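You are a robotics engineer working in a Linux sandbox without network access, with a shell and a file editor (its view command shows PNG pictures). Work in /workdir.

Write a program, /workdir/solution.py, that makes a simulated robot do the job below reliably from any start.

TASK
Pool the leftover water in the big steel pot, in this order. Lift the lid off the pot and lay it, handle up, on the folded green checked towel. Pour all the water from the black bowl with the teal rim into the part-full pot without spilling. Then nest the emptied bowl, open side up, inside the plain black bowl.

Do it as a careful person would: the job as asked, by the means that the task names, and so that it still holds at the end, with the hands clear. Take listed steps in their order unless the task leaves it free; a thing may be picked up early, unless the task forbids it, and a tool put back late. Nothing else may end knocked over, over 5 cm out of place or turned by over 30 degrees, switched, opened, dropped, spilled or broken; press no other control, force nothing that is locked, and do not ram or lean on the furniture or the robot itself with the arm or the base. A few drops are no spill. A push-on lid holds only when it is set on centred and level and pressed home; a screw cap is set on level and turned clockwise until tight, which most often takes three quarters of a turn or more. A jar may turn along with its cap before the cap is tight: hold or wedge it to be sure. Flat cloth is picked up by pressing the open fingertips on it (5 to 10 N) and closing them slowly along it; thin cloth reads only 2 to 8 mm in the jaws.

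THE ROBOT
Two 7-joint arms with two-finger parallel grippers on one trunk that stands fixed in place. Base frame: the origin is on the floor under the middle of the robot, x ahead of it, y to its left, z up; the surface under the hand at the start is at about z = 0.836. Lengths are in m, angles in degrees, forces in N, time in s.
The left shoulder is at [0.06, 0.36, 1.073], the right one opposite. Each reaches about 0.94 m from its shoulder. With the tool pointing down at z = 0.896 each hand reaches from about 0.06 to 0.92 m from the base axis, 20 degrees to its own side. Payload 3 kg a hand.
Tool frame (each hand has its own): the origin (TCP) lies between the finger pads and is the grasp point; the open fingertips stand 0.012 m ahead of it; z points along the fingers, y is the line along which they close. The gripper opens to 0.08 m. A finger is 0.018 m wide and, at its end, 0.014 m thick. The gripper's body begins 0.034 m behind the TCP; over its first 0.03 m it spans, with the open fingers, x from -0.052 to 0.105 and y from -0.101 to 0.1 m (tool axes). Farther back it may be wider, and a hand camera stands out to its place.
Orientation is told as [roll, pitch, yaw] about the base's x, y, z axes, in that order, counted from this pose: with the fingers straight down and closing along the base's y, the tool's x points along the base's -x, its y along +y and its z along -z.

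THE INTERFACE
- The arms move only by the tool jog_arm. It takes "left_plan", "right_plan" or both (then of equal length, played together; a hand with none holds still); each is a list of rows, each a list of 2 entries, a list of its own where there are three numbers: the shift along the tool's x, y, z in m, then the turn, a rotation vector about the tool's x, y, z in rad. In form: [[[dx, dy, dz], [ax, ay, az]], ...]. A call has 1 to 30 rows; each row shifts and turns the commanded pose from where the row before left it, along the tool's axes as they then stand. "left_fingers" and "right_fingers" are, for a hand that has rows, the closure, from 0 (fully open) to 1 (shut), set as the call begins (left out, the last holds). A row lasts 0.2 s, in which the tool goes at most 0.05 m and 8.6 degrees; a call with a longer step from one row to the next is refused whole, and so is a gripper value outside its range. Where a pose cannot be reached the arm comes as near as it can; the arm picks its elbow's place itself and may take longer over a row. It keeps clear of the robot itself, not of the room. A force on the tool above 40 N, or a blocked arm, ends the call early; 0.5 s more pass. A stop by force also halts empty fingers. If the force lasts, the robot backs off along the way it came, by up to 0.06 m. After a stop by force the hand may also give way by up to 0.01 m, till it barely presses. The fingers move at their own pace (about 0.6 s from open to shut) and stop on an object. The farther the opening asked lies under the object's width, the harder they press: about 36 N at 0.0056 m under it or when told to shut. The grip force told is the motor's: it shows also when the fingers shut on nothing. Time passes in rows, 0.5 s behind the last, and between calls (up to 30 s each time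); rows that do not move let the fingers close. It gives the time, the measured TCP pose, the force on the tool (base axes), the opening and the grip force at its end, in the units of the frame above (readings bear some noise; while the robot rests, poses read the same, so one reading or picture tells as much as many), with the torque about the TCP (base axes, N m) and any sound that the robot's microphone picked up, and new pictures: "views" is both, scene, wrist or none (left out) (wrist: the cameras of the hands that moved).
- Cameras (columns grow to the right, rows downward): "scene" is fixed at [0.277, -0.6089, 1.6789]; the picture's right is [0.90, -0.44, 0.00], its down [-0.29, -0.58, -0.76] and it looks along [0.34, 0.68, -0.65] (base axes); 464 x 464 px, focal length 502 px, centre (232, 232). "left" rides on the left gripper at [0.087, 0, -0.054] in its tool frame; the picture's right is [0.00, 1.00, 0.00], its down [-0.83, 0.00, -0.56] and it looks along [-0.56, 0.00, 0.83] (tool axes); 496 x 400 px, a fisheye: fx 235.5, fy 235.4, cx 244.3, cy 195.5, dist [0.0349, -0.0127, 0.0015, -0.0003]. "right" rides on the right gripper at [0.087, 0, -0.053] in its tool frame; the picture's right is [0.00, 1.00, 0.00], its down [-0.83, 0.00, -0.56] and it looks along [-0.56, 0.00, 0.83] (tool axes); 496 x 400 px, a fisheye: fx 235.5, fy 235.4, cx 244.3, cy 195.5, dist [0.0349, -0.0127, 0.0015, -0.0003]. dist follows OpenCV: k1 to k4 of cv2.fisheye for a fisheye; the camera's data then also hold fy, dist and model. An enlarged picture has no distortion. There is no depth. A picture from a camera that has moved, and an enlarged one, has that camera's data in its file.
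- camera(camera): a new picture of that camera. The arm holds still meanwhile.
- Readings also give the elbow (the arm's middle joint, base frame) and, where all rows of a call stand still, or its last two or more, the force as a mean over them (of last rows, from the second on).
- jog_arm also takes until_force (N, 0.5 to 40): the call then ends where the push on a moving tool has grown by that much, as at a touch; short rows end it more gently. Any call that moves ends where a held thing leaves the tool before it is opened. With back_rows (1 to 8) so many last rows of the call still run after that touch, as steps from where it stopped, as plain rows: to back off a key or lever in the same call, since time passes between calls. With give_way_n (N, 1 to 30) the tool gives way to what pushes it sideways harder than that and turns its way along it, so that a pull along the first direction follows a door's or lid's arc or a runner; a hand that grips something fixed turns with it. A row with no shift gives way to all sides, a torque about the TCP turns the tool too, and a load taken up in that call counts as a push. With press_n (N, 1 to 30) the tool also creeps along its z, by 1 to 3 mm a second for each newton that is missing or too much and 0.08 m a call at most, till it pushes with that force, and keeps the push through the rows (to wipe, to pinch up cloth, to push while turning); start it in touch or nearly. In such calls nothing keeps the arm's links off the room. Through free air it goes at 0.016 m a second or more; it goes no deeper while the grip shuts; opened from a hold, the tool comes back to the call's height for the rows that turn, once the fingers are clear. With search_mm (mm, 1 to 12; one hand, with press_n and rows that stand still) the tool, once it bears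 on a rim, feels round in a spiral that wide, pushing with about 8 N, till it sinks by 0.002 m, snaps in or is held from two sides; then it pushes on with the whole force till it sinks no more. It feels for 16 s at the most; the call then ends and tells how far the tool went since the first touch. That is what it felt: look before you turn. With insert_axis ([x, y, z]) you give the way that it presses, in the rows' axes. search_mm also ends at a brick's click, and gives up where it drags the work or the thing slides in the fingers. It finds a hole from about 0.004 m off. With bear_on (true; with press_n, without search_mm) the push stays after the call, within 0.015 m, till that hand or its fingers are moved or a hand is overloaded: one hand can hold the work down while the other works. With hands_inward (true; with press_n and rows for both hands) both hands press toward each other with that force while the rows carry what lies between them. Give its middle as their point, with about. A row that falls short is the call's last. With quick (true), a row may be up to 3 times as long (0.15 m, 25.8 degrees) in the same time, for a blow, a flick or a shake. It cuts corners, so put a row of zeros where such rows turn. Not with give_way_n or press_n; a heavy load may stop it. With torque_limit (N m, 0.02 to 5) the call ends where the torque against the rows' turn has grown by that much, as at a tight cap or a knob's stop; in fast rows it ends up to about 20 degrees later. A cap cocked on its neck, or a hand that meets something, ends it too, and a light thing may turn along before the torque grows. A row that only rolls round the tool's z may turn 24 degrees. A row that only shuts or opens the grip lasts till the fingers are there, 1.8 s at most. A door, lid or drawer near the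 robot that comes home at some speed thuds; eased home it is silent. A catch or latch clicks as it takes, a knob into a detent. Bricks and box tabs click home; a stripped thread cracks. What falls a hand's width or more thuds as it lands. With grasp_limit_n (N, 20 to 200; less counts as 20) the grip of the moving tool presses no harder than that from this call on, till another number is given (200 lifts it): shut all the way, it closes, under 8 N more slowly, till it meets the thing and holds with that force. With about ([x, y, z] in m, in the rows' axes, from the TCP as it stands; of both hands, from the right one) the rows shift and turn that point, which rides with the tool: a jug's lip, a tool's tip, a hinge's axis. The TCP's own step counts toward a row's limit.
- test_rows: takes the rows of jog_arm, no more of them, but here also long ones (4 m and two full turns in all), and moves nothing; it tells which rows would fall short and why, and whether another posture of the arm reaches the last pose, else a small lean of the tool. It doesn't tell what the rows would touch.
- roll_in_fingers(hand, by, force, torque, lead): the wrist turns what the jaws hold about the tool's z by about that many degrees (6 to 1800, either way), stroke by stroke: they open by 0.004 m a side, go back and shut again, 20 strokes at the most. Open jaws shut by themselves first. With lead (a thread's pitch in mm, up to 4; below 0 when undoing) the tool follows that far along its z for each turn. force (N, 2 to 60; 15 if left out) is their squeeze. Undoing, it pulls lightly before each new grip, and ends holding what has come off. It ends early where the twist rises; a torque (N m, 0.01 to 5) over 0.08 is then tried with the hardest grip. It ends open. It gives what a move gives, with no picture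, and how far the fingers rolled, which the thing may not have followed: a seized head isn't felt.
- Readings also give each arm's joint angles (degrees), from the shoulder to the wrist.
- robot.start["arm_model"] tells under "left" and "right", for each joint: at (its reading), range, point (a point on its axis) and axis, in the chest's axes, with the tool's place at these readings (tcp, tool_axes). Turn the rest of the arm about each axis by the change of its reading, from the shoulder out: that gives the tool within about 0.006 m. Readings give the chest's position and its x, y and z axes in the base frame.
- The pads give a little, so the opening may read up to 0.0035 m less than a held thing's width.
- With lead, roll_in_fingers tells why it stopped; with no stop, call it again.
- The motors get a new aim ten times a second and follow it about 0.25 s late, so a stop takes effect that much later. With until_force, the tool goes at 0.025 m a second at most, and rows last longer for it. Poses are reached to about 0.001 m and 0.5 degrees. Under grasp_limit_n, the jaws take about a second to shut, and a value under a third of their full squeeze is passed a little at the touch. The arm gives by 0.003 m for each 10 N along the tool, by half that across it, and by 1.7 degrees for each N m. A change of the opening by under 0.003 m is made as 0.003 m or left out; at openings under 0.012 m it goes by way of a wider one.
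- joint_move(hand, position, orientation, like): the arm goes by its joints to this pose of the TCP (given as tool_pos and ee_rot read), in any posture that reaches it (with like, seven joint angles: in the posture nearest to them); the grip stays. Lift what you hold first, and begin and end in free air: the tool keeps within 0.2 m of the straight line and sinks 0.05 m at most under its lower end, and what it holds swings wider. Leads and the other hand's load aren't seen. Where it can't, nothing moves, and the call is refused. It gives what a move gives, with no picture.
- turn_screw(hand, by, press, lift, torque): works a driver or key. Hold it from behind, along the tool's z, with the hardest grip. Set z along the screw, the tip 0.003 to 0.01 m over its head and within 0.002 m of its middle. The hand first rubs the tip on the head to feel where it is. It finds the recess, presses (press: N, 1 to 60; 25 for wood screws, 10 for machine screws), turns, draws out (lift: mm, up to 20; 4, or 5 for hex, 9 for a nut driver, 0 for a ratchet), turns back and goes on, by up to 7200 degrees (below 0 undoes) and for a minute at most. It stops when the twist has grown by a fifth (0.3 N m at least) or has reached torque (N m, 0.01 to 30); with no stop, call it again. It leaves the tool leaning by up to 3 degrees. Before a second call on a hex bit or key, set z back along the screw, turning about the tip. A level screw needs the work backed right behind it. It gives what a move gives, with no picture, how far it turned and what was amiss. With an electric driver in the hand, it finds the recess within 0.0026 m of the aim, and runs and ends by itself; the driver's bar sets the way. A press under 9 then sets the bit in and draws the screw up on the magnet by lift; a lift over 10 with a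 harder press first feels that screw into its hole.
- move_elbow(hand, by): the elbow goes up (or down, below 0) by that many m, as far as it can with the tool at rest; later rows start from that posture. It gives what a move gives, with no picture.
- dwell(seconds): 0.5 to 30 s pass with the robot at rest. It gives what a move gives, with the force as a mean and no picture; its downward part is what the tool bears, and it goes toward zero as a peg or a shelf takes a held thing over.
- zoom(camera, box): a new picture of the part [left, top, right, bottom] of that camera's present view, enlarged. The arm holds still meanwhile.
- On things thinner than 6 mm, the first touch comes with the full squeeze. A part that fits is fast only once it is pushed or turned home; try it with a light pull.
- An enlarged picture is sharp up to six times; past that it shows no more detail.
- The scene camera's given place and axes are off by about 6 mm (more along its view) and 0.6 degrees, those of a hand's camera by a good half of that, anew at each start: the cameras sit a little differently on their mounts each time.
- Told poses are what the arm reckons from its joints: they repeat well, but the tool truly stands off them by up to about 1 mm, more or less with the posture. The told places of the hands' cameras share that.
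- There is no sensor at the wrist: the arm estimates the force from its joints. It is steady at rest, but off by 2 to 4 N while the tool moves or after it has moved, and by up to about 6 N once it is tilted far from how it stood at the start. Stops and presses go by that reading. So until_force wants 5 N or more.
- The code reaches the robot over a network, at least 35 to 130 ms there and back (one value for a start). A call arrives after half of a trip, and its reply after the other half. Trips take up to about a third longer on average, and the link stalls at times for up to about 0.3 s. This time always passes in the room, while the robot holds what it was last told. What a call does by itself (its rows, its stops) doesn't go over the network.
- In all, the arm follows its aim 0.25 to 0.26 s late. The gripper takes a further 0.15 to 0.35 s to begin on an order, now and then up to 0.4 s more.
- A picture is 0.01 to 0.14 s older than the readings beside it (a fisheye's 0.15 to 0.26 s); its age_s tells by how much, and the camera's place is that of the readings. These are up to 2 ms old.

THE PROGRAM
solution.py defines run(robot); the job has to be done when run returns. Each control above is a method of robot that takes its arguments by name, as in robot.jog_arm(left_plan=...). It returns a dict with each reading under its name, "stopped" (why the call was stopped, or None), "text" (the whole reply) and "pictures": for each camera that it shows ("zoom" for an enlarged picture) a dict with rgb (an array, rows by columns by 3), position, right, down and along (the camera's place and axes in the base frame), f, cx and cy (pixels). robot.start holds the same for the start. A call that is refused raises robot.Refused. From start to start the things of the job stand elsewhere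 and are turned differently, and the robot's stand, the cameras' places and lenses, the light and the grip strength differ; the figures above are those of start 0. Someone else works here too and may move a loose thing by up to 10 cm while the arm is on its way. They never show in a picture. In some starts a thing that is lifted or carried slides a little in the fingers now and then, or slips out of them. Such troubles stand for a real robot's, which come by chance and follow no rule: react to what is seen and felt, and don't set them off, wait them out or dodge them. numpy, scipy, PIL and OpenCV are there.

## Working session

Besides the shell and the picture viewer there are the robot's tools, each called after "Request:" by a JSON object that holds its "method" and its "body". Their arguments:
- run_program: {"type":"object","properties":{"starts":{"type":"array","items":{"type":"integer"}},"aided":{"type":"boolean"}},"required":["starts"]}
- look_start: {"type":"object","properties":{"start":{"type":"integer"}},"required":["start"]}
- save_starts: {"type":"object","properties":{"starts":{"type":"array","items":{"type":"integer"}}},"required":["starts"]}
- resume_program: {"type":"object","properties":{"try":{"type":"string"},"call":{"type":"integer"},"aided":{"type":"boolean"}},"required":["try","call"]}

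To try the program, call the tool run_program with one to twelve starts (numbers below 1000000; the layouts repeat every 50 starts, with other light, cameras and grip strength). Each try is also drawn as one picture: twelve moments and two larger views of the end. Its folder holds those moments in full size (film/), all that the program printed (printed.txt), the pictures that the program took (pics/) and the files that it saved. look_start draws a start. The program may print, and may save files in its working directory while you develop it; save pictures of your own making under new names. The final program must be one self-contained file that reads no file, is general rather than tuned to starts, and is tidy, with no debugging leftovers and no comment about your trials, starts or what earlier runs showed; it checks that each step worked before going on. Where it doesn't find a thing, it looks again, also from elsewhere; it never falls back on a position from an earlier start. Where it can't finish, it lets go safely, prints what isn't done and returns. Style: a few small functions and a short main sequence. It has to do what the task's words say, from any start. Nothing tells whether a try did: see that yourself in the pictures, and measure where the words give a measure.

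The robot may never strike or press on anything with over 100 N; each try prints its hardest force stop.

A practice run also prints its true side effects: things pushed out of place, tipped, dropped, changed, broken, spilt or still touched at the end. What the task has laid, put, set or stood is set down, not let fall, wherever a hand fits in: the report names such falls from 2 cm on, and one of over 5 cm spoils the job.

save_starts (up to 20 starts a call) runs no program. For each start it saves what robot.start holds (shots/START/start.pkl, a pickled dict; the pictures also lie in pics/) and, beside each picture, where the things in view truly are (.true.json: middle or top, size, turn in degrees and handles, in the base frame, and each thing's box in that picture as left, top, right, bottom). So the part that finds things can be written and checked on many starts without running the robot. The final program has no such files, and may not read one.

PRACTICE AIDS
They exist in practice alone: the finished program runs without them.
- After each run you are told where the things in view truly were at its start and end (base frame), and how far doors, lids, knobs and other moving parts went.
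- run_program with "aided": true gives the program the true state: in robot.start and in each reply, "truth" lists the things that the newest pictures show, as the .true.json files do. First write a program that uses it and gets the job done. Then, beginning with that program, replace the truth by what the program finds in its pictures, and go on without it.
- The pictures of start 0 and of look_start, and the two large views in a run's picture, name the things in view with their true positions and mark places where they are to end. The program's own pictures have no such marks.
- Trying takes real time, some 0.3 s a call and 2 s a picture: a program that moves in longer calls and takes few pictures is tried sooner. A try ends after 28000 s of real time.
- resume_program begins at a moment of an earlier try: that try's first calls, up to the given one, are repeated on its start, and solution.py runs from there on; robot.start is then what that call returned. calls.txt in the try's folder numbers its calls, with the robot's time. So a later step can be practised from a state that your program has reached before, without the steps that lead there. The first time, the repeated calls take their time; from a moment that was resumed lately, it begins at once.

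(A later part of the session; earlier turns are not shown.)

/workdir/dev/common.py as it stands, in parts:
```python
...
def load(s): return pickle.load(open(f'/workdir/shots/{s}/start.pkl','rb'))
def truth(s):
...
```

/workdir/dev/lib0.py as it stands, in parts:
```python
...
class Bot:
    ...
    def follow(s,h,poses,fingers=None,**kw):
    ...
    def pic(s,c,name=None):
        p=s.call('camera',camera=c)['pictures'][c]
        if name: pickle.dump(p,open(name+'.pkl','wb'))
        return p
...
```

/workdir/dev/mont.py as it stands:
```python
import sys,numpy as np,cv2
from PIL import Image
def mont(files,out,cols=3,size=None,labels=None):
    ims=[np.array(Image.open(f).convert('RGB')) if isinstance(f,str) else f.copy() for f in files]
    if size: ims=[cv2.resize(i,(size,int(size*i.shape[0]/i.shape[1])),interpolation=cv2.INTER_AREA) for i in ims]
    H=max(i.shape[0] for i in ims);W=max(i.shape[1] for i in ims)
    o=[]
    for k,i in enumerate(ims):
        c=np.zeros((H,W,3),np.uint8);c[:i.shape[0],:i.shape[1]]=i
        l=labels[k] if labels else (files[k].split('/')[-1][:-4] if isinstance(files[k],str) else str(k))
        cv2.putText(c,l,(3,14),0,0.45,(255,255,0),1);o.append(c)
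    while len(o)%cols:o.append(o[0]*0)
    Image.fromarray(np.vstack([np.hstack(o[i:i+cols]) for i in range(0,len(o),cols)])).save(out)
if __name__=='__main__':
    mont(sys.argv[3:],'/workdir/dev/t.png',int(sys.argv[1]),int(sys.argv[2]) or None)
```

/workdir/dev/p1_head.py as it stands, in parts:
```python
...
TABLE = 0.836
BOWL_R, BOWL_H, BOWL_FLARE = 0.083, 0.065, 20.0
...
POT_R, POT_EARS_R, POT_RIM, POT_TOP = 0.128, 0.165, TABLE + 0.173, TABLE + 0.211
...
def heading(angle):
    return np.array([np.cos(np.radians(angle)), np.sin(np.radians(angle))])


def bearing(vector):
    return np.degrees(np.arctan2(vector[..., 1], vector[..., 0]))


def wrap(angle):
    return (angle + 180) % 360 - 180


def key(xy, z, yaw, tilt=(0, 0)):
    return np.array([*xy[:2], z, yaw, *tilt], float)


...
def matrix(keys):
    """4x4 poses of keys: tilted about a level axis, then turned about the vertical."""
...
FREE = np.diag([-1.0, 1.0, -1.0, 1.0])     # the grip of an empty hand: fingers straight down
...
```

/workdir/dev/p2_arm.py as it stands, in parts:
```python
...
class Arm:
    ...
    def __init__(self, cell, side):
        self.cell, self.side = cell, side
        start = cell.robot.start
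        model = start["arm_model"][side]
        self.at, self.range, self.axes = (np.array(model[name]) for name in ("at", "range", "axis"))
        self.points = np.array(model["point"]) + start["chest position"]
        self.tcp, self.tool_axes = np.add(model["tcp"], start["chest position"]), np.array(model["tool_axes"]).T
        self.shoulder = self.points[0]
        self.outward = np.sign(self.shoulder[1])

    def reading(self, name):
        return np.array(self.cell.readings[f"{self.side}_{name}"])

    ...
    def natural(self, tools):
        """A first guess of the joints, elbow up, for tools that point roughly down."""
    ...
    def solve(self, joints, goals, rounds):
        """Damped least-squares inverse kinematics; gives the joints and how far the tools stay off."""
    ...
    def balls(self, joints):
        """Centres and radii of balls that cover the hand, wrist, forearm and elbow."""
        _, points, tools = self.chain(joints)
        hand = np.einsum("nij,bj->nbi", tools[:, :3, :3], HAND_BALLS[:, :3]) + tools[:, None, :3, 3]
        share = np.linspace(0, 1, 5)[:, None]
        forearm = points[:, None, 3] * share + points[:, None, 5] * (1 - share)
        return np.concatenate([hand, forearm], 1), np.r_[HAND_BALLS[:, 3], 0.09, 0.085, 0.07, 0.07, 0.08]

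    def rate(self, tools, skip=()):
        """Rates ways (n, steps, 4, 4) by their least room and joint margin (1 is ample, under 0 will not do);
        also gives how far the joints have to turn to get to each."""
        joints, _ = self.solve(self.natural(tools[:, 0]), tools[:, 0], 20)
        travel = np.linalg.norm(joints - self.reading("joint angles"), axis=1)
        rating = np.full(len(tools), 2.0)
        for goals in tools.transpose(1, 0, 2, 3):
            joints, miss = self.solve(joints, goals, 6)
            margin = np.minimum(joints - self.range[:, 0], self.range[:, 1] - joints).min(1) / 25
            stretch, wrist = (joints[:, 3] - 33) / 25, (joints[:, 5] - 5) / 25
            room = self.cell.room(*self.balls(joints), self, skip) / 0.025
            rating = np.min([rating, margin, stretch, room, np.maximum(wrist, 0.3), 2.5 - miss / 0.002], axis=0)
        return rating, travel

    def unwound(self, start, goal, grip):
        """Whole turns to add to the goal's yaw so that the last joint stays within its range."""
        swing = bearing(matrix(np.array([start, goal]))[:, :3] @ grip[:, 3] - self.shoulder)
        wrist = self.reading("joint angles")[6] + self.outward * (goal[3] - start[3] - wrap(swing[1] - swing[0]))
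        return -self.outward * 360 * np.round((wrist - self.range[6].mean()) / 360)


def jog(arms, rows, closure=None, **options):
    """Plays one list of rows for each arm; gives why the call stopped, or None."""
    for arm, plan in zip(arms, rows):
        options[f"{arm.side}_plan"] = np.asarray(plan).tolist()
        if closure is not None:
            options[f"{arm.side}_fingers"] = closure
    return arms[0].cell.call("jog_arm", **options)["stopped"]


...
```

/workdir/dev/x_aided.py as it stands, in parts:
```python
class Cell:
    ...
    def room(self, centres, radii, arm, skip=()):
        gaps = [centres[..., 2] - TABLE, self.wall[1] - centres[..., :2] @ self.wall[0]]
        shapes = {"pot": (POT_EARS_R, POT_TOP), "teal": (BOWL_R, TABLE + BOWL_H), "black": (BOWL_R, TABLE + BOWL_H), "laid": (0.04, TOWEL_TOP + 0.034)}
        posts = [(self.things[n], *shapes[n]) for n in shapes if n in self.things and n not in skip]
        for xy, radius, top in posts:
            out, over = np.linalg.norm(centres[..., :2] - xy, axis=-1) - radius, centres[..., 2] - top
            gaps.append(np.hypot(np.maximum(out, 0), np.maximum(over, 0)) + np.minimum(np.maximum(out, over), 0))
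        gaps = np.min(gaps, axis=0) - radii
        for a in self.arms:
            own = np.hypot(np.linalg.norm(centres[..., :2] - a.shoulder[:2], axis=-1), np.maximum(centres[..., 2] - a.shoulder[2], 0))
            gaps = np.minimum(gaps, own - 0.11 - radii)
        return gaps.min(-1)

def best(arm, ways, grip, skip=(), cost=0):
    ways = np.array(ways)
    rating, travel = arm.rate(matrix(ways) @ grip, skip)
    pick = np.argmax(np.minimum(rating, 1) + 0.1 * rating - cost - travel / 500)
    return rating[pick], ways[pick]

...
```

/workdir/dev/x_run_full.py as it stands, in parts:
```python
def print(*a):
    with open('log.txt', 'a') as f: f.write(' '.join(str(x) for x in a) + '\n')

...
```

```bash
cd /workdir; cat runs/010_start2/log.txt | cut -c1-600; python3 dev/mont.py 3 0 runs/010_start2/pics/*zoom.png runs/010_start2/film/11*
```

```text
45 None ["left joints allow a turn about the tool's z of: [280.0, -130.0]", "right joints allow a turn about the tool's z of: [120.0, -290.0]"]
    [ 4.1940e-01  4.9700e-02  1.1496e+00  8.9800e+01 -1.0000e-01 -0.0000e+00] [ 2.1  0.4 -0.6] [ 10.8 -31.2   7.1 146.8  54.9  61.8  -9.5]
    [4.2040e-01 4.9800e-02 1.1494e+00 8.9800e+01 1.0000e-01 0.0000e+00] [-1.8  3.   0.6] [ 37.5 -22.8  -2.7 141.8  52.8  45.3   1.5]
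40 None ["left joints allow a turn about the tool's z of: [280.0, -130.0]", "right joints allow a turn about the tool's z of: [110.0, -290.0]"]
    [ 4.21100e-01  5.06000e-02  1.14950e+00  9.02995e+01  3.00000e-01
 -2.00000e-01] [0.2 0.2 0.6] [  9.5 -31.1   9.4 145.4  49.8  61.8  -4.8]
    [ 4.2150e-01  4.9200e-02  1.1508e+00  8.9900e+01 -0.0000e+00 -2.0000e-01] [-0.8  2.4  0.2] [ 35.7 -22.3  -0.6 140.4  46.3  46.4   6.9]
36 None ["left joints allow a turn about the tool's z of: [280.0, -130.0]", "right joints allow a turn about the tool's z of: [110.0, -290.0]"]
    [ 4.2020e-01  4.9700e-02  1.1509e+00  9.0000e+01 -0.0000e+00  2.0000e-01] [ 0.3 -0.2  0.2] [  8.8 -31.1  11.1 144.4  46.3  62.   -2.3]
    [ 4.18300e-01  5.12000e-02  1.14890e+00  9.02997e+01 -1.00000e-01
  3.00000e-01] [-0.6  1.1  0. ] [ 34.4 -21.9   1.4 139.2  40.7  47.8  11.5]
33 None ["left joints allow a turn about the tool's z of: [280.0, -130.0]", "right joints allow a turn about the tool's z of: [110.0, -290.0]"]
    [ 4.19400e-01  4.99000e-02  1.14940e+00  9.00001e+01 -1.00000e-01
 -1.00000e-01] [ 2.4  1.1 -0.3] [ 8.100e+00 -3.120e+01  1.250e+01  1.437e+02  4.320e+01  6.210e+01
  1.000e-01]
    [ 4.207e-01  4.970e-02  1.151e+00  8.980e+01 -1.000e-01  0.000e+00] [0.5 2.7 0.8] [ 33.3 -21.6   2.6 138.2  37.1  48.8  14.7]
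30 None ["left joints allow a turn about the tool's z of: [280.0, -130.0]", "right joints allow a turn about the tool's z of: [110.0, -290.0]"]
    [ 4.20000e-01  4.94000e-02  1.15070e+00  8.99995e+01 -3.00000e-01
  2.00000e-01] [ 1.5 -0.1  0.9] [  7.5 -31.   13.8 142.9  40.6  62.3   2.1]
    [ 4.19800e-01  4.98000e-02  1.14990e+00  9.02003e+01 -2.00000e-01
 -2.00000e-01] [-1.5  3.1 -0.1] [ 32.6 -21.1   3.7 137.2  33.9  50.   16.9]
27 None ["left joints allow a turn about the tool's z of: [290.0, -130.0]", "right joints allow a turn about the tool's z of: [100.0, -290.0]"]
    [4.20200e-01 5.01000e-02 1.14930e+00 9.00001e+01 1.00000e-01 1.00000e-01] [1.  0.8 1.2] [  6.7 -30.6  15.1 141.9  37.5  63.1   4.4]
    [4.19800e-01 4.99000e-02 1.14980e+00 9.01002e+01 2.00000e-01 1.00000e-01] [-0.3  2.8 -1. ] [ 31.6 -20.4   5.  135.7  30.   52.   20.2]
24 None ["left joints allow a turn about the tool's z of: [290.0, -120.0]", "right joints allow a turn about the tool's z of: [100.0, -290.0]"]
    [ 4.19700e-01  5.04000e-02  1.15070e+00  8.98997e+01  1.00000e-01
 -4.00000e-01] [ 1.2  0.9 -1.8] [  5.9 -30.4  16.6 140.6  34.2  64.1   6.8]
    [ 4.20000e-01  5.03000e-02  1.15010e+00  8.99002e+01 -1.00000e-01
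 -2.00000e-01] [-0.5  1.4  0.4] [ 30.8 -20.    6.2 134.8  26.9  52.9  23. ]
20 None ["left joints allow a turn about the tool's z of: [290.0, -130.0]", "right joints allow a turn about the tool's z of: [100.0, -290.0]"]
    [ 4.21400e-01  5.20000e-02  1.15100e+00  9.02993e+01 -1.00000e-01
  8.00000e-01] [2.3 3.8 0.3] [  5.2 -30.2  17.9 140.   31.6  64.3   8.9]
    [ 4.21000e-01  4.76000e-02  1.15160e+00  8.96994e+01  1.00000e-01
 -7.00000e-01] [-2.  -3.6 -1.1] [ 29.8 -19.3   7.3 133.1  23.   55.4  25.8]
```

View /workdir/dev/t.png

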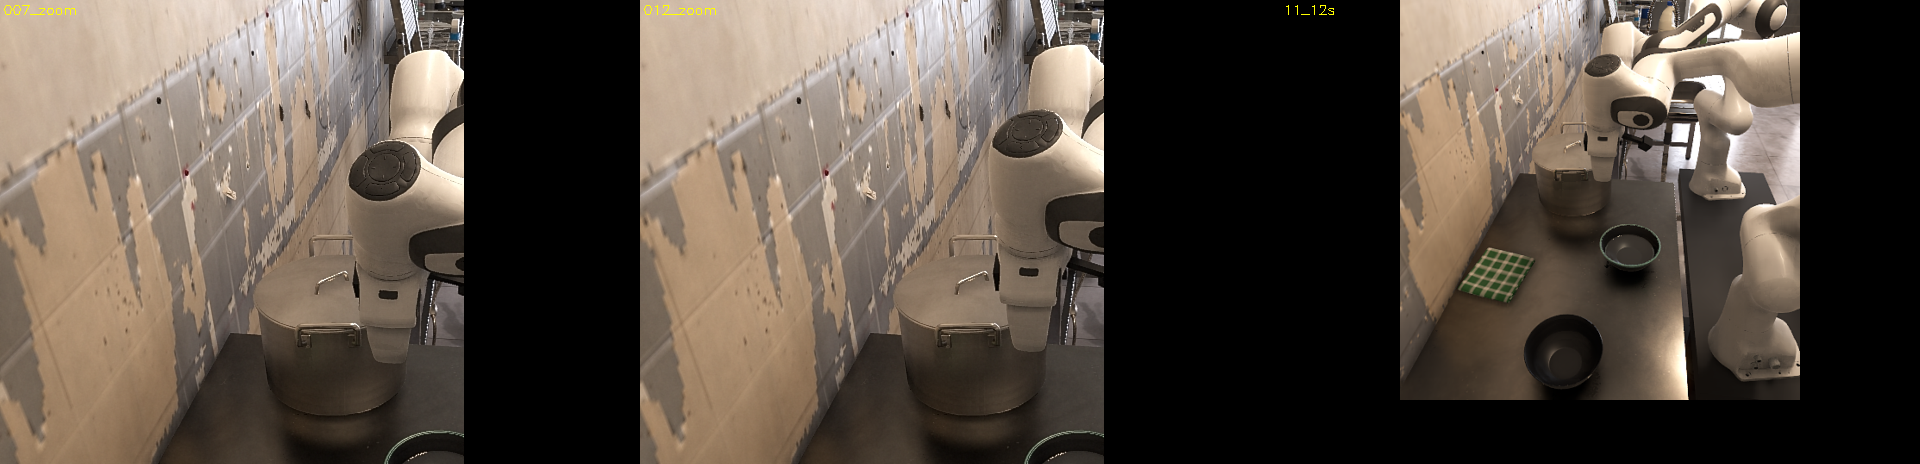

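```bash
cd /workdir; python3 - <<'E'
import sys; sys.path.insert(0,'dev')
from common import *
def hit(p,u,v,z):
    d=p['along']+p['right']*(u-p['cx'])/p['f']+p['down']*(v-p['cy'])/p['f']
    return (p['position']+d*(z-p['position'][2])/d[2]).round(3)
p=load(11)['pictures']['scene']; print('pole',hit(p,1814-1392,1162-928,0.74), 'plate',hit(p,1643-1392,1128-928,0.74))
p=load(7)['pictures']['scene']; print('pole',hit(p,1430-1392,730-464,0.74),'plate corner',hit(p,1586-1392,626-464,0.74))
s=open('dev/p2_arm.py').read()
i=s.index('    def rate(self'); j=s.index('    def unwound')
s=s[:i]+'''    def follow(self, tools):
        """For ways (n, steps, 4, 4): the joints along them, and a rating of their margins (1 is ample)."""
        joints, _ = self.solve(self.natural(tools[:, 0]), tools[:, 0], 20)
        course, rating = [], 2.0
        for goals in tools.transpose(1, 0, 2, 3):
            joints, miss = self.solve(joints, goals, 6)
            margin = np.minimum(joints - self.range[:, 0], self.range[:, 1] - joints).min(1)
            stretch, fold = joints[:, 3] - 30, joints[:, 5] - 0
            rating = np.minimum(rating, np.min([margin / 20, stretch / 20, fold / 20, 2.5 - miss / 0.002], axis=0))
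            course.append(joints)
        return np.stack(course, 1), rating

'''+s[j:]
s=s.replace('''def jog(arms''','''def rate(hold, ways, skip=()):
    """Rates ways (n, steps, 6) by joint margins and room (1 is ample, under 0 will not do); also gives how
    far the joints have to turn to get to each."""
    rating, travel, bodies = np.full(len(ways), 2.0), 0, []
    for arm, grip in hold.items():
        course, margin = arm.follow(matrix(ways) @ grip)
        centres, radii = arm.balls(course.reshape(-1, 7))
        room = arm.cell.room(centres, radii, arm, skip).reshape(len(ways), -1).min(1)
        rating = np.min([rating, margin, room / 0.02], axis=0)
        travel = travel + np.linalg.norm(course[:, 0] - arm.reading("joint angles"), axis=1)
        bodies.append(centres[:, radii > 0.04])
    if len(bodies) == 2:
        radii = radii[radii > 0.04]
        gaps = np.linalg.norm(bodies[0][:, None] - bodies[1][:, :, None], axis=-1) - radii - radii[:, None]
        rating = np.minimum(rating, gaps.reshape(len(ways), -1).min(1) / 0.02)
    return rating, travel


def jog(arms''')
open('dev/p2_arm.py','w').write(s)
s=open('dev/x_aided.py').read()
s=s[:s.index('def best(')]
s=s.replace("        return gaps.min(-1)","        gaps = np.minimum(gaps, np.linalg.norm(centres[..., :2] - [-0.06, 0], axis=-1) - 0.04 - radii)\n        return gaps.min(-1)")
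s+='''
def best(hold, ways, skip=(), cost=0):
    ways = np.array(ways)
    rating, travel = rate(hold, ways, skip)
    pick = np.argmax(np.minimum(rating, 1) + 0.1 * rating - cost - travel / 800)
    return rating[pick], ways[pick]

CARRY = POT_TOP + BOWL_H + 0.025

def pour_way(pot, yaw, side, back=0.02, most=95):
    toward = heading(yaw + side)
    lip = pot - back * toward
    keys = []
    for tilt in np.linspace(0, most, 9):
        z = CARRY - 0.045 * min(tilt / 60, 1)
        keys.append(key(lip - toward * BOWL_R * heading(tilt)[0], z + BOWL_R * heading(tilt)[1], yaw, tilt * heading(side + 90)))
    return keys

def rim_grip(azimuth, flip, lean=30, depth=0.02, r=0.073):
    return matrix(key((0, 0), 0, azimuth)) @ matrix(key((r, 0), -depth, 0, (0, lean))) @ matrix(key((0, 0), 0, flip)) @ FREE
'''
open('dev/x_aided.py','w').write(s)
E
cat > dev/t_plan.py <<'E'
import sys,time; sys.path.insert(0,'/workdir/dev')
from common import *
exec(open('/workdir/dev/p1_head.py').read()+open('/workdir/dev/p2_arm.py').read()+open('/workdir/dev/x_aided.py').read())
class R: pass
for s in range(0,40):
    r=R(); r.start=load(s); T=truth(s); c=Cell(r)
    c.things={k:T[k][:2] for k in ('pot','teal','black')}; c.things['laid']=T['towel'][:2]
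    n=heading(T['pot_yaw']+82); c.wall=(n,n@T['pot'][:2]+0.235); t=c.things
    t0=time.time(); o=''; L,Rr=c.arms; yaws=np.arange(-30,211,10)
    for fl,fr in itertools.product((-90,90),(90,-90)):
        hold={L:rim_grip(0,fl),Rr:rim_grip(180,fr)}
        a=best(hold,[[key(t['teal'],z,y) for z in np.linspace(CARRY,TABLE+BOWL_H,4)] for y in yaws],('teal',))
        b=best(hold,[pour_way(t['pot'],y,sd,bk) for y in yaws for sd in (90,-90) for bk in (-0.02,0.02)],('teal',))
        o+=f' | {a[0]:4.1f}@{a[1][0,3]:4.0f} {b[0]:4.1f}@{b[1][0,3]:4.0f}{"+" if wrap(bearing(b[1][-1,4:])-90)>0 else "-"}'
    print(f'{s:2d}',o)
E
python3 dev/t_plan.py
```

```text
pole [-0.165  0.015  0.74 ] plate [ 0.151 -0.486  0.74 ]
pole [-0.152  0.028  0.74 ] plate corner [0.167 0.525 0.74 ]
 0  |  0.5@  20 -0.4@  90- |  1.0@  30  0.1@  60+ |  0.5@  20  0.4@ 120+ |  0.5@  20 -0.4@  90-
 1  |  1.3@ -10 -0.4@  90- |  1.3@ -10 -0.4@  90- |  0.7@ 210  0.4@ 120+ |  0.4@ -20 -0.4@  90-
 2  |  1.1@  10 -0.4@  90- |  1.3@  10 -0.4@  90- |  0.5@   0  0.4@ 120+ |  0.5@   0 -0.4@  90-
 3  | -0.3@  90 -0.4@  90- | -0.8@  30 -0.0@  50+ | -2.2@ 210  0.4@ 120+ | -0.9@ 210 -0.4@  90-
 4  |  0.7@  10 -0.4@  90- |  1.3@  10 -0.4@  90- |  0.4@  10  0.4@ 120+ |  0.4@  10 -0.4@  90-
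 5  | -1.2@ 200 -0.4@  90- | -0.4@ 200 -0.4@  90- | -1.2@ 200  0.4@ 120+ | -0.4@ 200 -0.4@  90-
 6  |  0.4@  80 -0.4@  90- |  0.7@  30  0.1@  60+ | -0.6@ 210  0.4@ 120+ | -0.2@ 210 -0.4@  90-
 7  | -0.5@  90 -0.4@  90- | -0.6@  30 -0.0@  50+ | -2.0@ 210  0.4@ 120+ | -0.8@ 210 -0.4@  90-
 8  | -0.2@  60 -0.4@  90- |  1.0@  30 -0.4@  90- | -0.9@  20  0.4@ 120+ |  0.4@  30 -0.4@  90-
 9  |  0.7@  10 -0.4@  90- |  0.7@  10 -0.0@  50+ |  0.3@ 210  0.4@ 120+ |  0.3@   0 -0.4@  90-
10  |  0.6@  20 -0.4@  90- |  1.3@  20 -0.0@  50+ |  0.4@  20  0.4@ 120+ |  0.4@  20 -0.4@  90-
11  |  0.5@ -10 -1.4@ 130+ |  1.0@   0 -5.5@ 150+ | -0.4@ 190 -1.2@ 100+ | -0.1@ 190 -4.5@ 160+
12  |  1.3@   0 -0.4@  90- |  1.3@   0 -0.4@  90- |  0.8@ 200  0.4@ 120+ |  0.2@ 200 -0.4@  90-
13  |  0.3@  90 -0.4@  90- |  0.2@  20 -0.4@  90- |  0.1@ 200  0.4@ 120+ |  0.3@ 200 -0.4@  90-
14  |  1.3@ -10 -0.4@  90- |  1.3@ -10 -0.4@  90- |  0.5@ 210  0.4@ 120+ |  0.4@ -10 -0.4@  90-
15  |  0.8@  10 -0.4@  90- |  1.3@  10 -0.4@  90- |  0.3@  10  0.4@ 120+ |  0.3@  10 -0.4@  90-
16  |  0.5@  20 -0.4@  90- |  1.3@  20 -0.0@  50+ |  0.4@  20  0.4@ 120+ |  0.4@  20 -0.4@  90-
17  |  0.6@ 100 -0.4@  90- | -2.8@ 210 -0.4@  90- |  0.3@ 100  0.4@ 120+ | -2.8@ 210 -0.4@  90-
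18  |  0.5@  20 -0.4@  90- |  0.8@  30 -0.0@  50+ | -0.5@ 210  0.4@ 120+ |  0.3@ 210 -0.4@  90-
19  |  1.3@   0 -0.4@  90- |  1.3@   0 -0.4@  90- |  0.4@ 210  0.4@ 120+ |  0.5@ -10 -0.4@  90-
20  |  1.1@  10 -0.4@  90- |  1.3@  10 -0.4@  90- |  0.3@  10  0.4@ 120+ |  0.3@  10 -0.4@  90-
21  |  0.7@  10 -0.4@  90- |  1.1@  20 -0.4@  90- |  0.5@ 210  0.4@ 120+ |  0.3@ 210 -0.4@  90-
22  |  1.3@ -10 -0.4@  90- |  1.3@   0 -0.4@  90- |  0.9@ 210  0.4@ 120+ |  0.4@ -20 -0.4@  90-
23  |  1.3@   0 -0.4@  90- |  1.3@   0 -0.4@  90- |  0.5@ 210  0.4@ 120+ |  0.3@ -10 -0.4@  90-
24  | -0.1@ 100 -0.4@  90- | -2.3@ 210 -0.4@  90- | -0.1@ 100  0.4@ 120+ | -2.3@ 210 -0.4@  90-
25  | -0.5@ 100  0.0@ 120+ |  0.1@ 190 -4.5@ 150+ | -0.5@ 100  0.4@ 120+ |  0.1@ 190 -1.4@ 150+
26  |  0.7@  10 -0.4@  90- |  1.1@  20 -0.4@  90- |  0.5@ 210  0.4@ 120+ |  0.3@ 210 -0.4@  90-
27  |  0.8@  90 -0.4@  90- |  1.3@  20  0.1@  60+ | -0.8@  10  0.4@ 120+ |  0.4@  20 -0.4@  90-
28  |  0.4@  90 -0.4@  90- |  0.4@  30 -0.4@  90- | -0.7@ 210  0.4@ 120+ | -0.3@ 200 -0.4@  90-
29  | -0.3@  30 -0.4@  90- |  0.6@  30 -0.0@  50+ | -1.0@ 210  0.4@ 120+ |  0.0@ 210 -0.4@  90-
30  |  0.9@  10 -0.4@  90- |  1.3@  10 -0.4@  90- |  0.3@  10  0.4@ 120+ |  0.3@  10 -0.4@  90-
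31  |  1.3@  10 -0.4@  90- |  1.3@  10 -0.4@  90- |  0.6@ 210  0.4@ 120+ |  0.3@ 210 -0.4@  90-
32  |  0.1@  50 -0.4@  90- |  0.9@  20 -0.4@  90- | -1.2@  10  0.4@ 120+ |  0.4@  20 -0.4@  90-
33  |  0.3@ 100 -0.4@  90- | -3.0@ -30 -0.4@  90- |  0.3@ 100  0.4@ 120+ | -3.0@ -30 -0.4@  90-
34  |  1.3@  10 -0.4@  90- |  1.3@  10 -0.0@  50+ |  0.2@ 210  0.4@ 120+ |  0.4@   0 -0.4@  90-
35  |  0.6@ 100 -0.4@  90- | -0.9@  70 -0.4@  90- |  0.1@ 100  0.4@ 120+ | -2.3@ 210 -0.4@  90-
36  |  0.3@ 100 -0.4@  90- | -2.6@ 210 -0.0@  50+ | -0.2@  90  0.4@ 120+ | -2.6@ 210 -0.4@  90-
37  |  1.3@   0 -0.4@  90- |  1.3@   0 -0.4@  90- |  0.4@ 210  0.4@ 120+ |  0.5@ -10 -0.4@  90-
38  |  0.6@  10 -0.4@  90- |  0.6@  10 -0.4@  90- |  0.4@ 210  0.4@ 120+ |  0.3@ 210 -0.4@  90-
39  |  0.7@  10 -0.4@  90- |  1.3@  20 -0.0@  50+ |  0.5@  10  0.4@ 120+ |  0.5@  10 -0.4@  90-
```

```bash
cd /workdir; ls; ls dev runs; cat dev/p1_head.py; cat dev/p2_arm.py
```

```text
dev
pics
runs
shots
solution.py
start0
dev:
common.py
l0.png
lg.sh
lib0.py
mont.py
p1_head.py
p2_arm.py
r0.png
s0.png
s1.png
s2.png
sheet.py
t.png
t_plan.py
x_aided.py
x_deep.py
x_run.py
x_run_full.py
x_two.py
x_util.py

runs:
003_start0
004_start0
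005_start0
006_start1
006_start10
006_start11
006_start2
006_start25
006_start3
006_start4
006_start5
006_start6
006_start7
006_start8
006_start9
007_start1
008_start1
009_start2
010_start2
"""Lay the pot's lid on the towel, pour the teal-rimmed bowl into the pot, nest it in the black bowl.

Lengths are in metres and angles in degrees, in the robot's base frame. A "key" is a pose written as
[x, y, z, yaw, tilt_x, tilt_y]; a "grip" is the tool's pose in the frame of what the keys move.
"""
import itertools

import cv2
import numpy as np
from scipy.optimize import least_squares
from scipy.spatial.transform import Rotation, Slerp

TABLE = 0.836
BOWL_R, BOWL_H, BOWL_FLARE = 0.083, 0.065, 20.0
LID_R, LID_SKIN, LID_BAR = 0.131, 0.005, 0.030     # radius; heights of its edge and handle bar over its foot
POT_R, POT_EARS_R, POT_RIM, POT_TOP = 0.128, 0.165, TABLE + 0.173, TABLE + 0.211
TOWEL_SIDE, TOWEL_TOP = 0.16, TABLE + 0.017
SIDES = ("left", "right")


class Failed(Exception):
    """A step cannot be finished."""


# ---------------------------------------------------------------- poses

def heading(angle):
    return np.array([np.cos(np.radians(angle)), np.sin(np.radians(angle))])


def bearing(vector):
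    return np.degrees(np.arctan2(vector[..., 1], vector[..., 0]))


def wrap(angle):
    return (angle + 180) % 360 - 180


def key(xy, z, yaw, tilt=(0, 0)):
    return np.array([*xy[:2], z, yaw, *tilt], float)


def raised(pose, by):
    return pose + [0, 0, by, 0, 0, 0]


def matrix(keys):
    """4x4 poses of keys: tilted about a level axis, then turned about the vertical."""
    flat = np.reshape(keys, (-1, 6))
    tilt = Rotation.from_rotvec(np.pad(flat[:, 4:], ((0, 0), (0, 1))), degrees=True)
    poses = np.tile(np.eye(4), (len(flat), 1, 1))
    poses[:, :3, :3] = (Rotation.from_euler("z", flat[:, 3:4], degrees=True) * tilt).as_matrix()
    poses[:, :3, 3] = flat[:, :3]
    return poses.reshape(np.shape(keys)[:-1] + (4, 4))


def as_key(pose):
    up = pose[2, :3]
    axis = np.array([up[1], -up[0], 0])
    tilt = axis / (np.linalg.norm(axis) + 1e-12) * np.degrees(np.arccos(np.clip(up[2], -1, 1)))
    level = pose[:3, :3] @ Rotation.from_rotvec(-tilt, degrees=True).as_matrix()
    return np.array([*pose[:3, 3], bearing(level[:, 0]), *tilt[:2]])


FREE = np.diag([-1.0, 1.0, -1.0, 1.0])     # the grip of an empty hand: fingers straight down


def lid_grip(tilt):
    """Tool in the lid's frame (origin under its foot, x along the handle), leaning by `tilt`."""
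    return matrix(key((0, 0), LID_BAR - 0.004, 0, tilt)) @ FREE


def bowl_grip(yaw):
    """Tool in the bowl's frame (origin amid its rim), astride the wall at +x; `yaw` is 90 or -90."""
    wall = matrix(key((BOWL_R - 0.0055, 0), -0.011, 0, (0, BOWL_FLARE)))
    return wall @ matrix(key((0, 0), 0, yaw)) @ FREE


# ---------------------------------------------------------------- arms

# Balls (x, y, z, radius) that cover the hand, its camera and the wrist, in the tool's frame.
HAND_BALLS = np.array(
    [(x, y, z, 0.012) for x in (-0.022, 0.022) for y in (-0.09, -0.045, 0, 0.045, 0.09) for z in (-0.045, -0.09)]
    + [(0.09, 0, -0.06, 0.028), (-0.03, 0, -0.07, 0.03), (0, 0, -0.14, 0.055), (0, 0, -0.2, 0.06), (0, 0, -0.25, 0.06)])


class Arm:
    """One arm: its kinematics for planning, and its moves."""

    def __init__(self, cell, side):
        self.cell, self.side = cell, side
        start = cell.robot.start
        model = start["arm_model"][side]
        self.at, self.range, self.axes = (np.array(model[name]) for name in ("at", "range", "axis"))
        self.points = np.array(model["point"]) + start["chest position"]
        self.tcp, self.tool_axes = np.add(model["tcp"], start["chest position"]), np.array(model["tool_axes"]).T
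        self.shoulder = self.points[0]
        self.outward = np.sign(self.shoulder[1])

    def reading(self, name):
        return np.array(self.cell.readings[f"{self.side}_{name}"])

    def tool(self):
        pose = np.eye(4)
        pose[:3, :3] = Rotation.from_euler("xyz", self.reading("ee_rot"), degrees=True).as_matrix()
        pose[:3, 3] = self.reading("tool_pos")
        return pose @ FREE

    def where(self, grip=FREE):
        return as_key(self.tool() @ np.linalg.inv(grip))

    def chain(self, joints):
        """Joint axes, joint places and tool poses for many sets of joint angles."""
        turn, shift = np.tile(np.eye(3), (len(joints), 1, 1)), np.zeros((len(joints), 3))
        axes, points = [], []
        for axis, point, angle in zip(self.axes, self.points, (joints - self.at).T):
            axes.append(turn @ axis)
            points.append(turn @ point + shift)
            turn = turn @ Rotation.from_rotvec(np.outer(angle, axis), degrees=True).as_matrix()
            shift = points[-1] - turn @ point
        tools = np.tile(np.eye(4), (len(joints), 1, 1))
        tools[:, :3, :3], tools[:, :3, 3] = turn @ self.tool_axes, turn @ self.tcp + shift
        return np.stack(axes, 1), np.stack(points, 1), tools

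    def natural(self, tools):
        """A first guess of the joints, elbow up, for tools that point roughly down."""
        swing = bearing(tools[:, :3, 3] - self.shoulder)
        joints = np.tile([0.0, 0, 0, 110, 0, 70, 0], (len(tools), 1))
        joints[:, 0] = -self.outward * swing
        middle = self.range[6].mean()
        joints[:, 6] = middle + wrap(self.outward * (bearing(-tools[:, :3, 0]) - swing) - middle)
        return joints

    def solve(self, joints, goals, rounds):
        """Damped least-squares inverse kinematics; gives the joints and how far the tools stay off."""
        middle, half = self.range.mean(1), np.ptp(self.range, axis=1) / 2
        for _ in range(rounds):
            axes, points, tools = self.chain(joints)
            twist = Rotation.from_matrix(goals[:, :3, :3] @ tools[:, :3, :3].transpose(0, 2, 1)).as_rotvec()
            miss = np.hstack([goals[:, :3, 3] - tools[:, :3, 3], 0.3 * twist])
            jacobian = np.concatenate([np.cross(axes, tools[:, None, :3, 3] - points), 0.3 * axes], 2)
            ease = -0.15 * ((joints - middle) / half) ** 5 - 0.15 * np.radians(joints) * [0, 0, 1, 0, 0, 0, 0]
            rest = miss - np.einsum("nj,njk->nk", ease, jacobian)
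            pull = np.linalg.solve(jacobian.transpose(0, 2, 1) @ jacobian + 2e-4 * np.eye(6), rest[..., None])
            step = np.degrees(ease + (jacobian @ pull)[..., 0])
            step *= 20 / np.maximum(np.abs(step).max(1, keepdims=True), 20)
            joints = np.clip(joints + step, *self.range.T)
        return joints, np.linalg.norm(miss, axis=1)

    def balls(self, joints):
        """Centres and radii of balls that cover the hand, wrist, forearm and elbow."""
        _, points, tools = self.chain(joints)
        hand = np.einsum("nij,bj->nbi", tools[:, :3, :3], HAND_BALLS[:, :3]) + tools[:, None, :3, 3]
        share = np.linspace(0, 1, 5)[:, None]
        forearm = points[:, None, 3] * share + points[:, None, 5] * (1 - share)
        return np.concatenate([hand, forearm], 1), np.r_[HAND_BALLS[:, 3], 0.09, 0.085, 0.07, 0.07, 0.08]

    def follow(self, tools):
        """For ways (n, steps, 4, 4): the joints along them, and a rating of their margins (1 is ample)."""
        joints, _ = self.solve(self.natural(tools[:, 0]), tools[:, 0], 20)
        course, rating = [], 2.0
        for goals in tools.transpose(1, 0, 2, 3):
            joints, miss = self.solve(joints, goals, 6)
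            margin = np.minimum(joints - self.range[:, 0], self.range[:, 1] - joints).min(1)
            stretch, fold = joints[:, 3] - 30, joints[:, 5] - 0
            rating = np.minimum(rating, np.min([margin / 20, stretch / 20, fold / 20, 2.5 - miss / 0.002], axis=0))
            course.append(joints)
        return np.stack(course, 1), rating

    def unwound(self, start, goal, grip):
        """Whole turns to add to the goal's yaw so that the last joint stays within its range."""
        swing = bearing(matrix(np.array([start, goal]))[:, :3] @ grip[:, 3] - self.shoulder)
        wrist = self.reading("joint angles")[6] + self.outward * (goal[3] - start[3] - wrap(swing[1] - swing[0]))
        return -self.outward * 360 * np.round((wrist - self.range[6].mean()) / 360)


def rate(hold, ways, skip=()):
    """Rates ways (n, steps, 6) by joint margins and room (1 is ample, under 0 will not do); also gives how
    far the joints have to turn to get to each."""
    rating, travel, bodies = np.full(len(ways), 2.0), 0, []
    for arm, grip in hold.items():
        course, margin = arm.follow(matrix(ways) @ grip)
        centres, radii = arm.balls(course.reshape(-1, 7))
        room = arm.cell.room(centres, radii, arm, skip).reshape(len(ways), -1).min(1)
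        rating = np.min([rating, margin, room / 0.02], axis=0)
        travel = travel + np.linalg.norm(course[:, 0] - arm.reading("joint angles"), axis=1)
        bodies.append(centres[:, radii > 0.04])
    if len(bodies) == 2:
        radii = radii[radii > 0.04]
        gaps = np.linalg.norm(bodies[0][:, None] - bodies[1][:, :, None], axis=-1) - radii - radii[:, None]
        rating = np.minimum(rating, gaps.reshape(len(ways), -1).min(1) / 0.02)
    return rating, travel


def jog(arms, rows, closure=None, **options):
    """Plays one list of rows for each arm; gives why the call stopped, or None."""
    for arm, plan in zip(arms, rows):
        options[f"{arm.side}_plan"] = np.asarray(plan).tolist()
        if closure is not None:
            options[f"{arm.side}_fingers"] = closure
    return arms[0].cell.call("jog_arm", **options)["stopped"]


def set_jaws(arms, width):
    jog(arms, np.zeros((len(arms), 1, 2, 3)), 1 - width / 0.08)


def glide(tracks, speed=0.2, spin=35.0, **options):
    """Moves tools smoothly along tracks {arm: poses}, at about that mean pace; gives why it stopped, or None."""
    poses = np.array(list(tracks.values()))
    steps = np.linalg.inv(poses[:, :-1]) @ poses[:, 1:]
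    angles = np.degrees(Rotation.from_matrix(steps[..., :3, :3].reshape(-1, 3, 3)).magnitude()).reshape(len(poses), -1)
    times = np.maximum(np.linalg.norm(steps[..., :3, 3], axis=-1) / speed, angles / spin).max(0)
    clock = np.r_[0, np.cumsum(times + 1e-9)]
    strokes = int(np.ceil(clock[-1] / 3.8))
    share = np.linspace(0, 1, max(2, int(np.ceil(7.5 * clock[-1] / strokes))) + 1)
    for stroke in range(strokes):
        moments = np.minimum((stroke + share ** 2 * (3 - 2 * share)) / strokes, 1) * clock[-1]
        rows = []
        for track in poses:
            turns = Slerp(clock, Rotation.from_matrix(track[:, :3, :3]))(moments)
            places = np.stack([np.interp(moments, clock, column) for column in track[:, :3, 3].T], 1)
            back = turns[:-1].inv()
            rows.append(np.stack([back.apply(np.diff(places, axis=0)), (back * turns[1:]).as_rotvec()], 1))
        stopped = jog(list(tracks), rows, **options)
        if stopped:
            return stopped
    return None


def track(arm, keys, grip=FREE):
    """Closely spaced tool poses from where the arm is, through the keys."""
    keys = np.vstack([arm.where(grip), keys])
    turn = keys[1, 3] - keys[0, 3]
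    keys[1:, 3] += wrap(turn) - turn if abs(wrap(turn)) < 30 else arm.unwound(keys[0], keys[1], grip)
    dense = np.vstack([np.linspace(a, b, 20, endpoint=False) for a, b in zip(keys, keys[1:])] + [keys[-1]])
    return matrix(dense) @ grip


def move(hold, keys, **options):
    """Moves what is held, {arm: grip}, through the keys."""
    return glide({arm: track(arm, keys, grip) for arm, grip in hold.items()}, **options)
```

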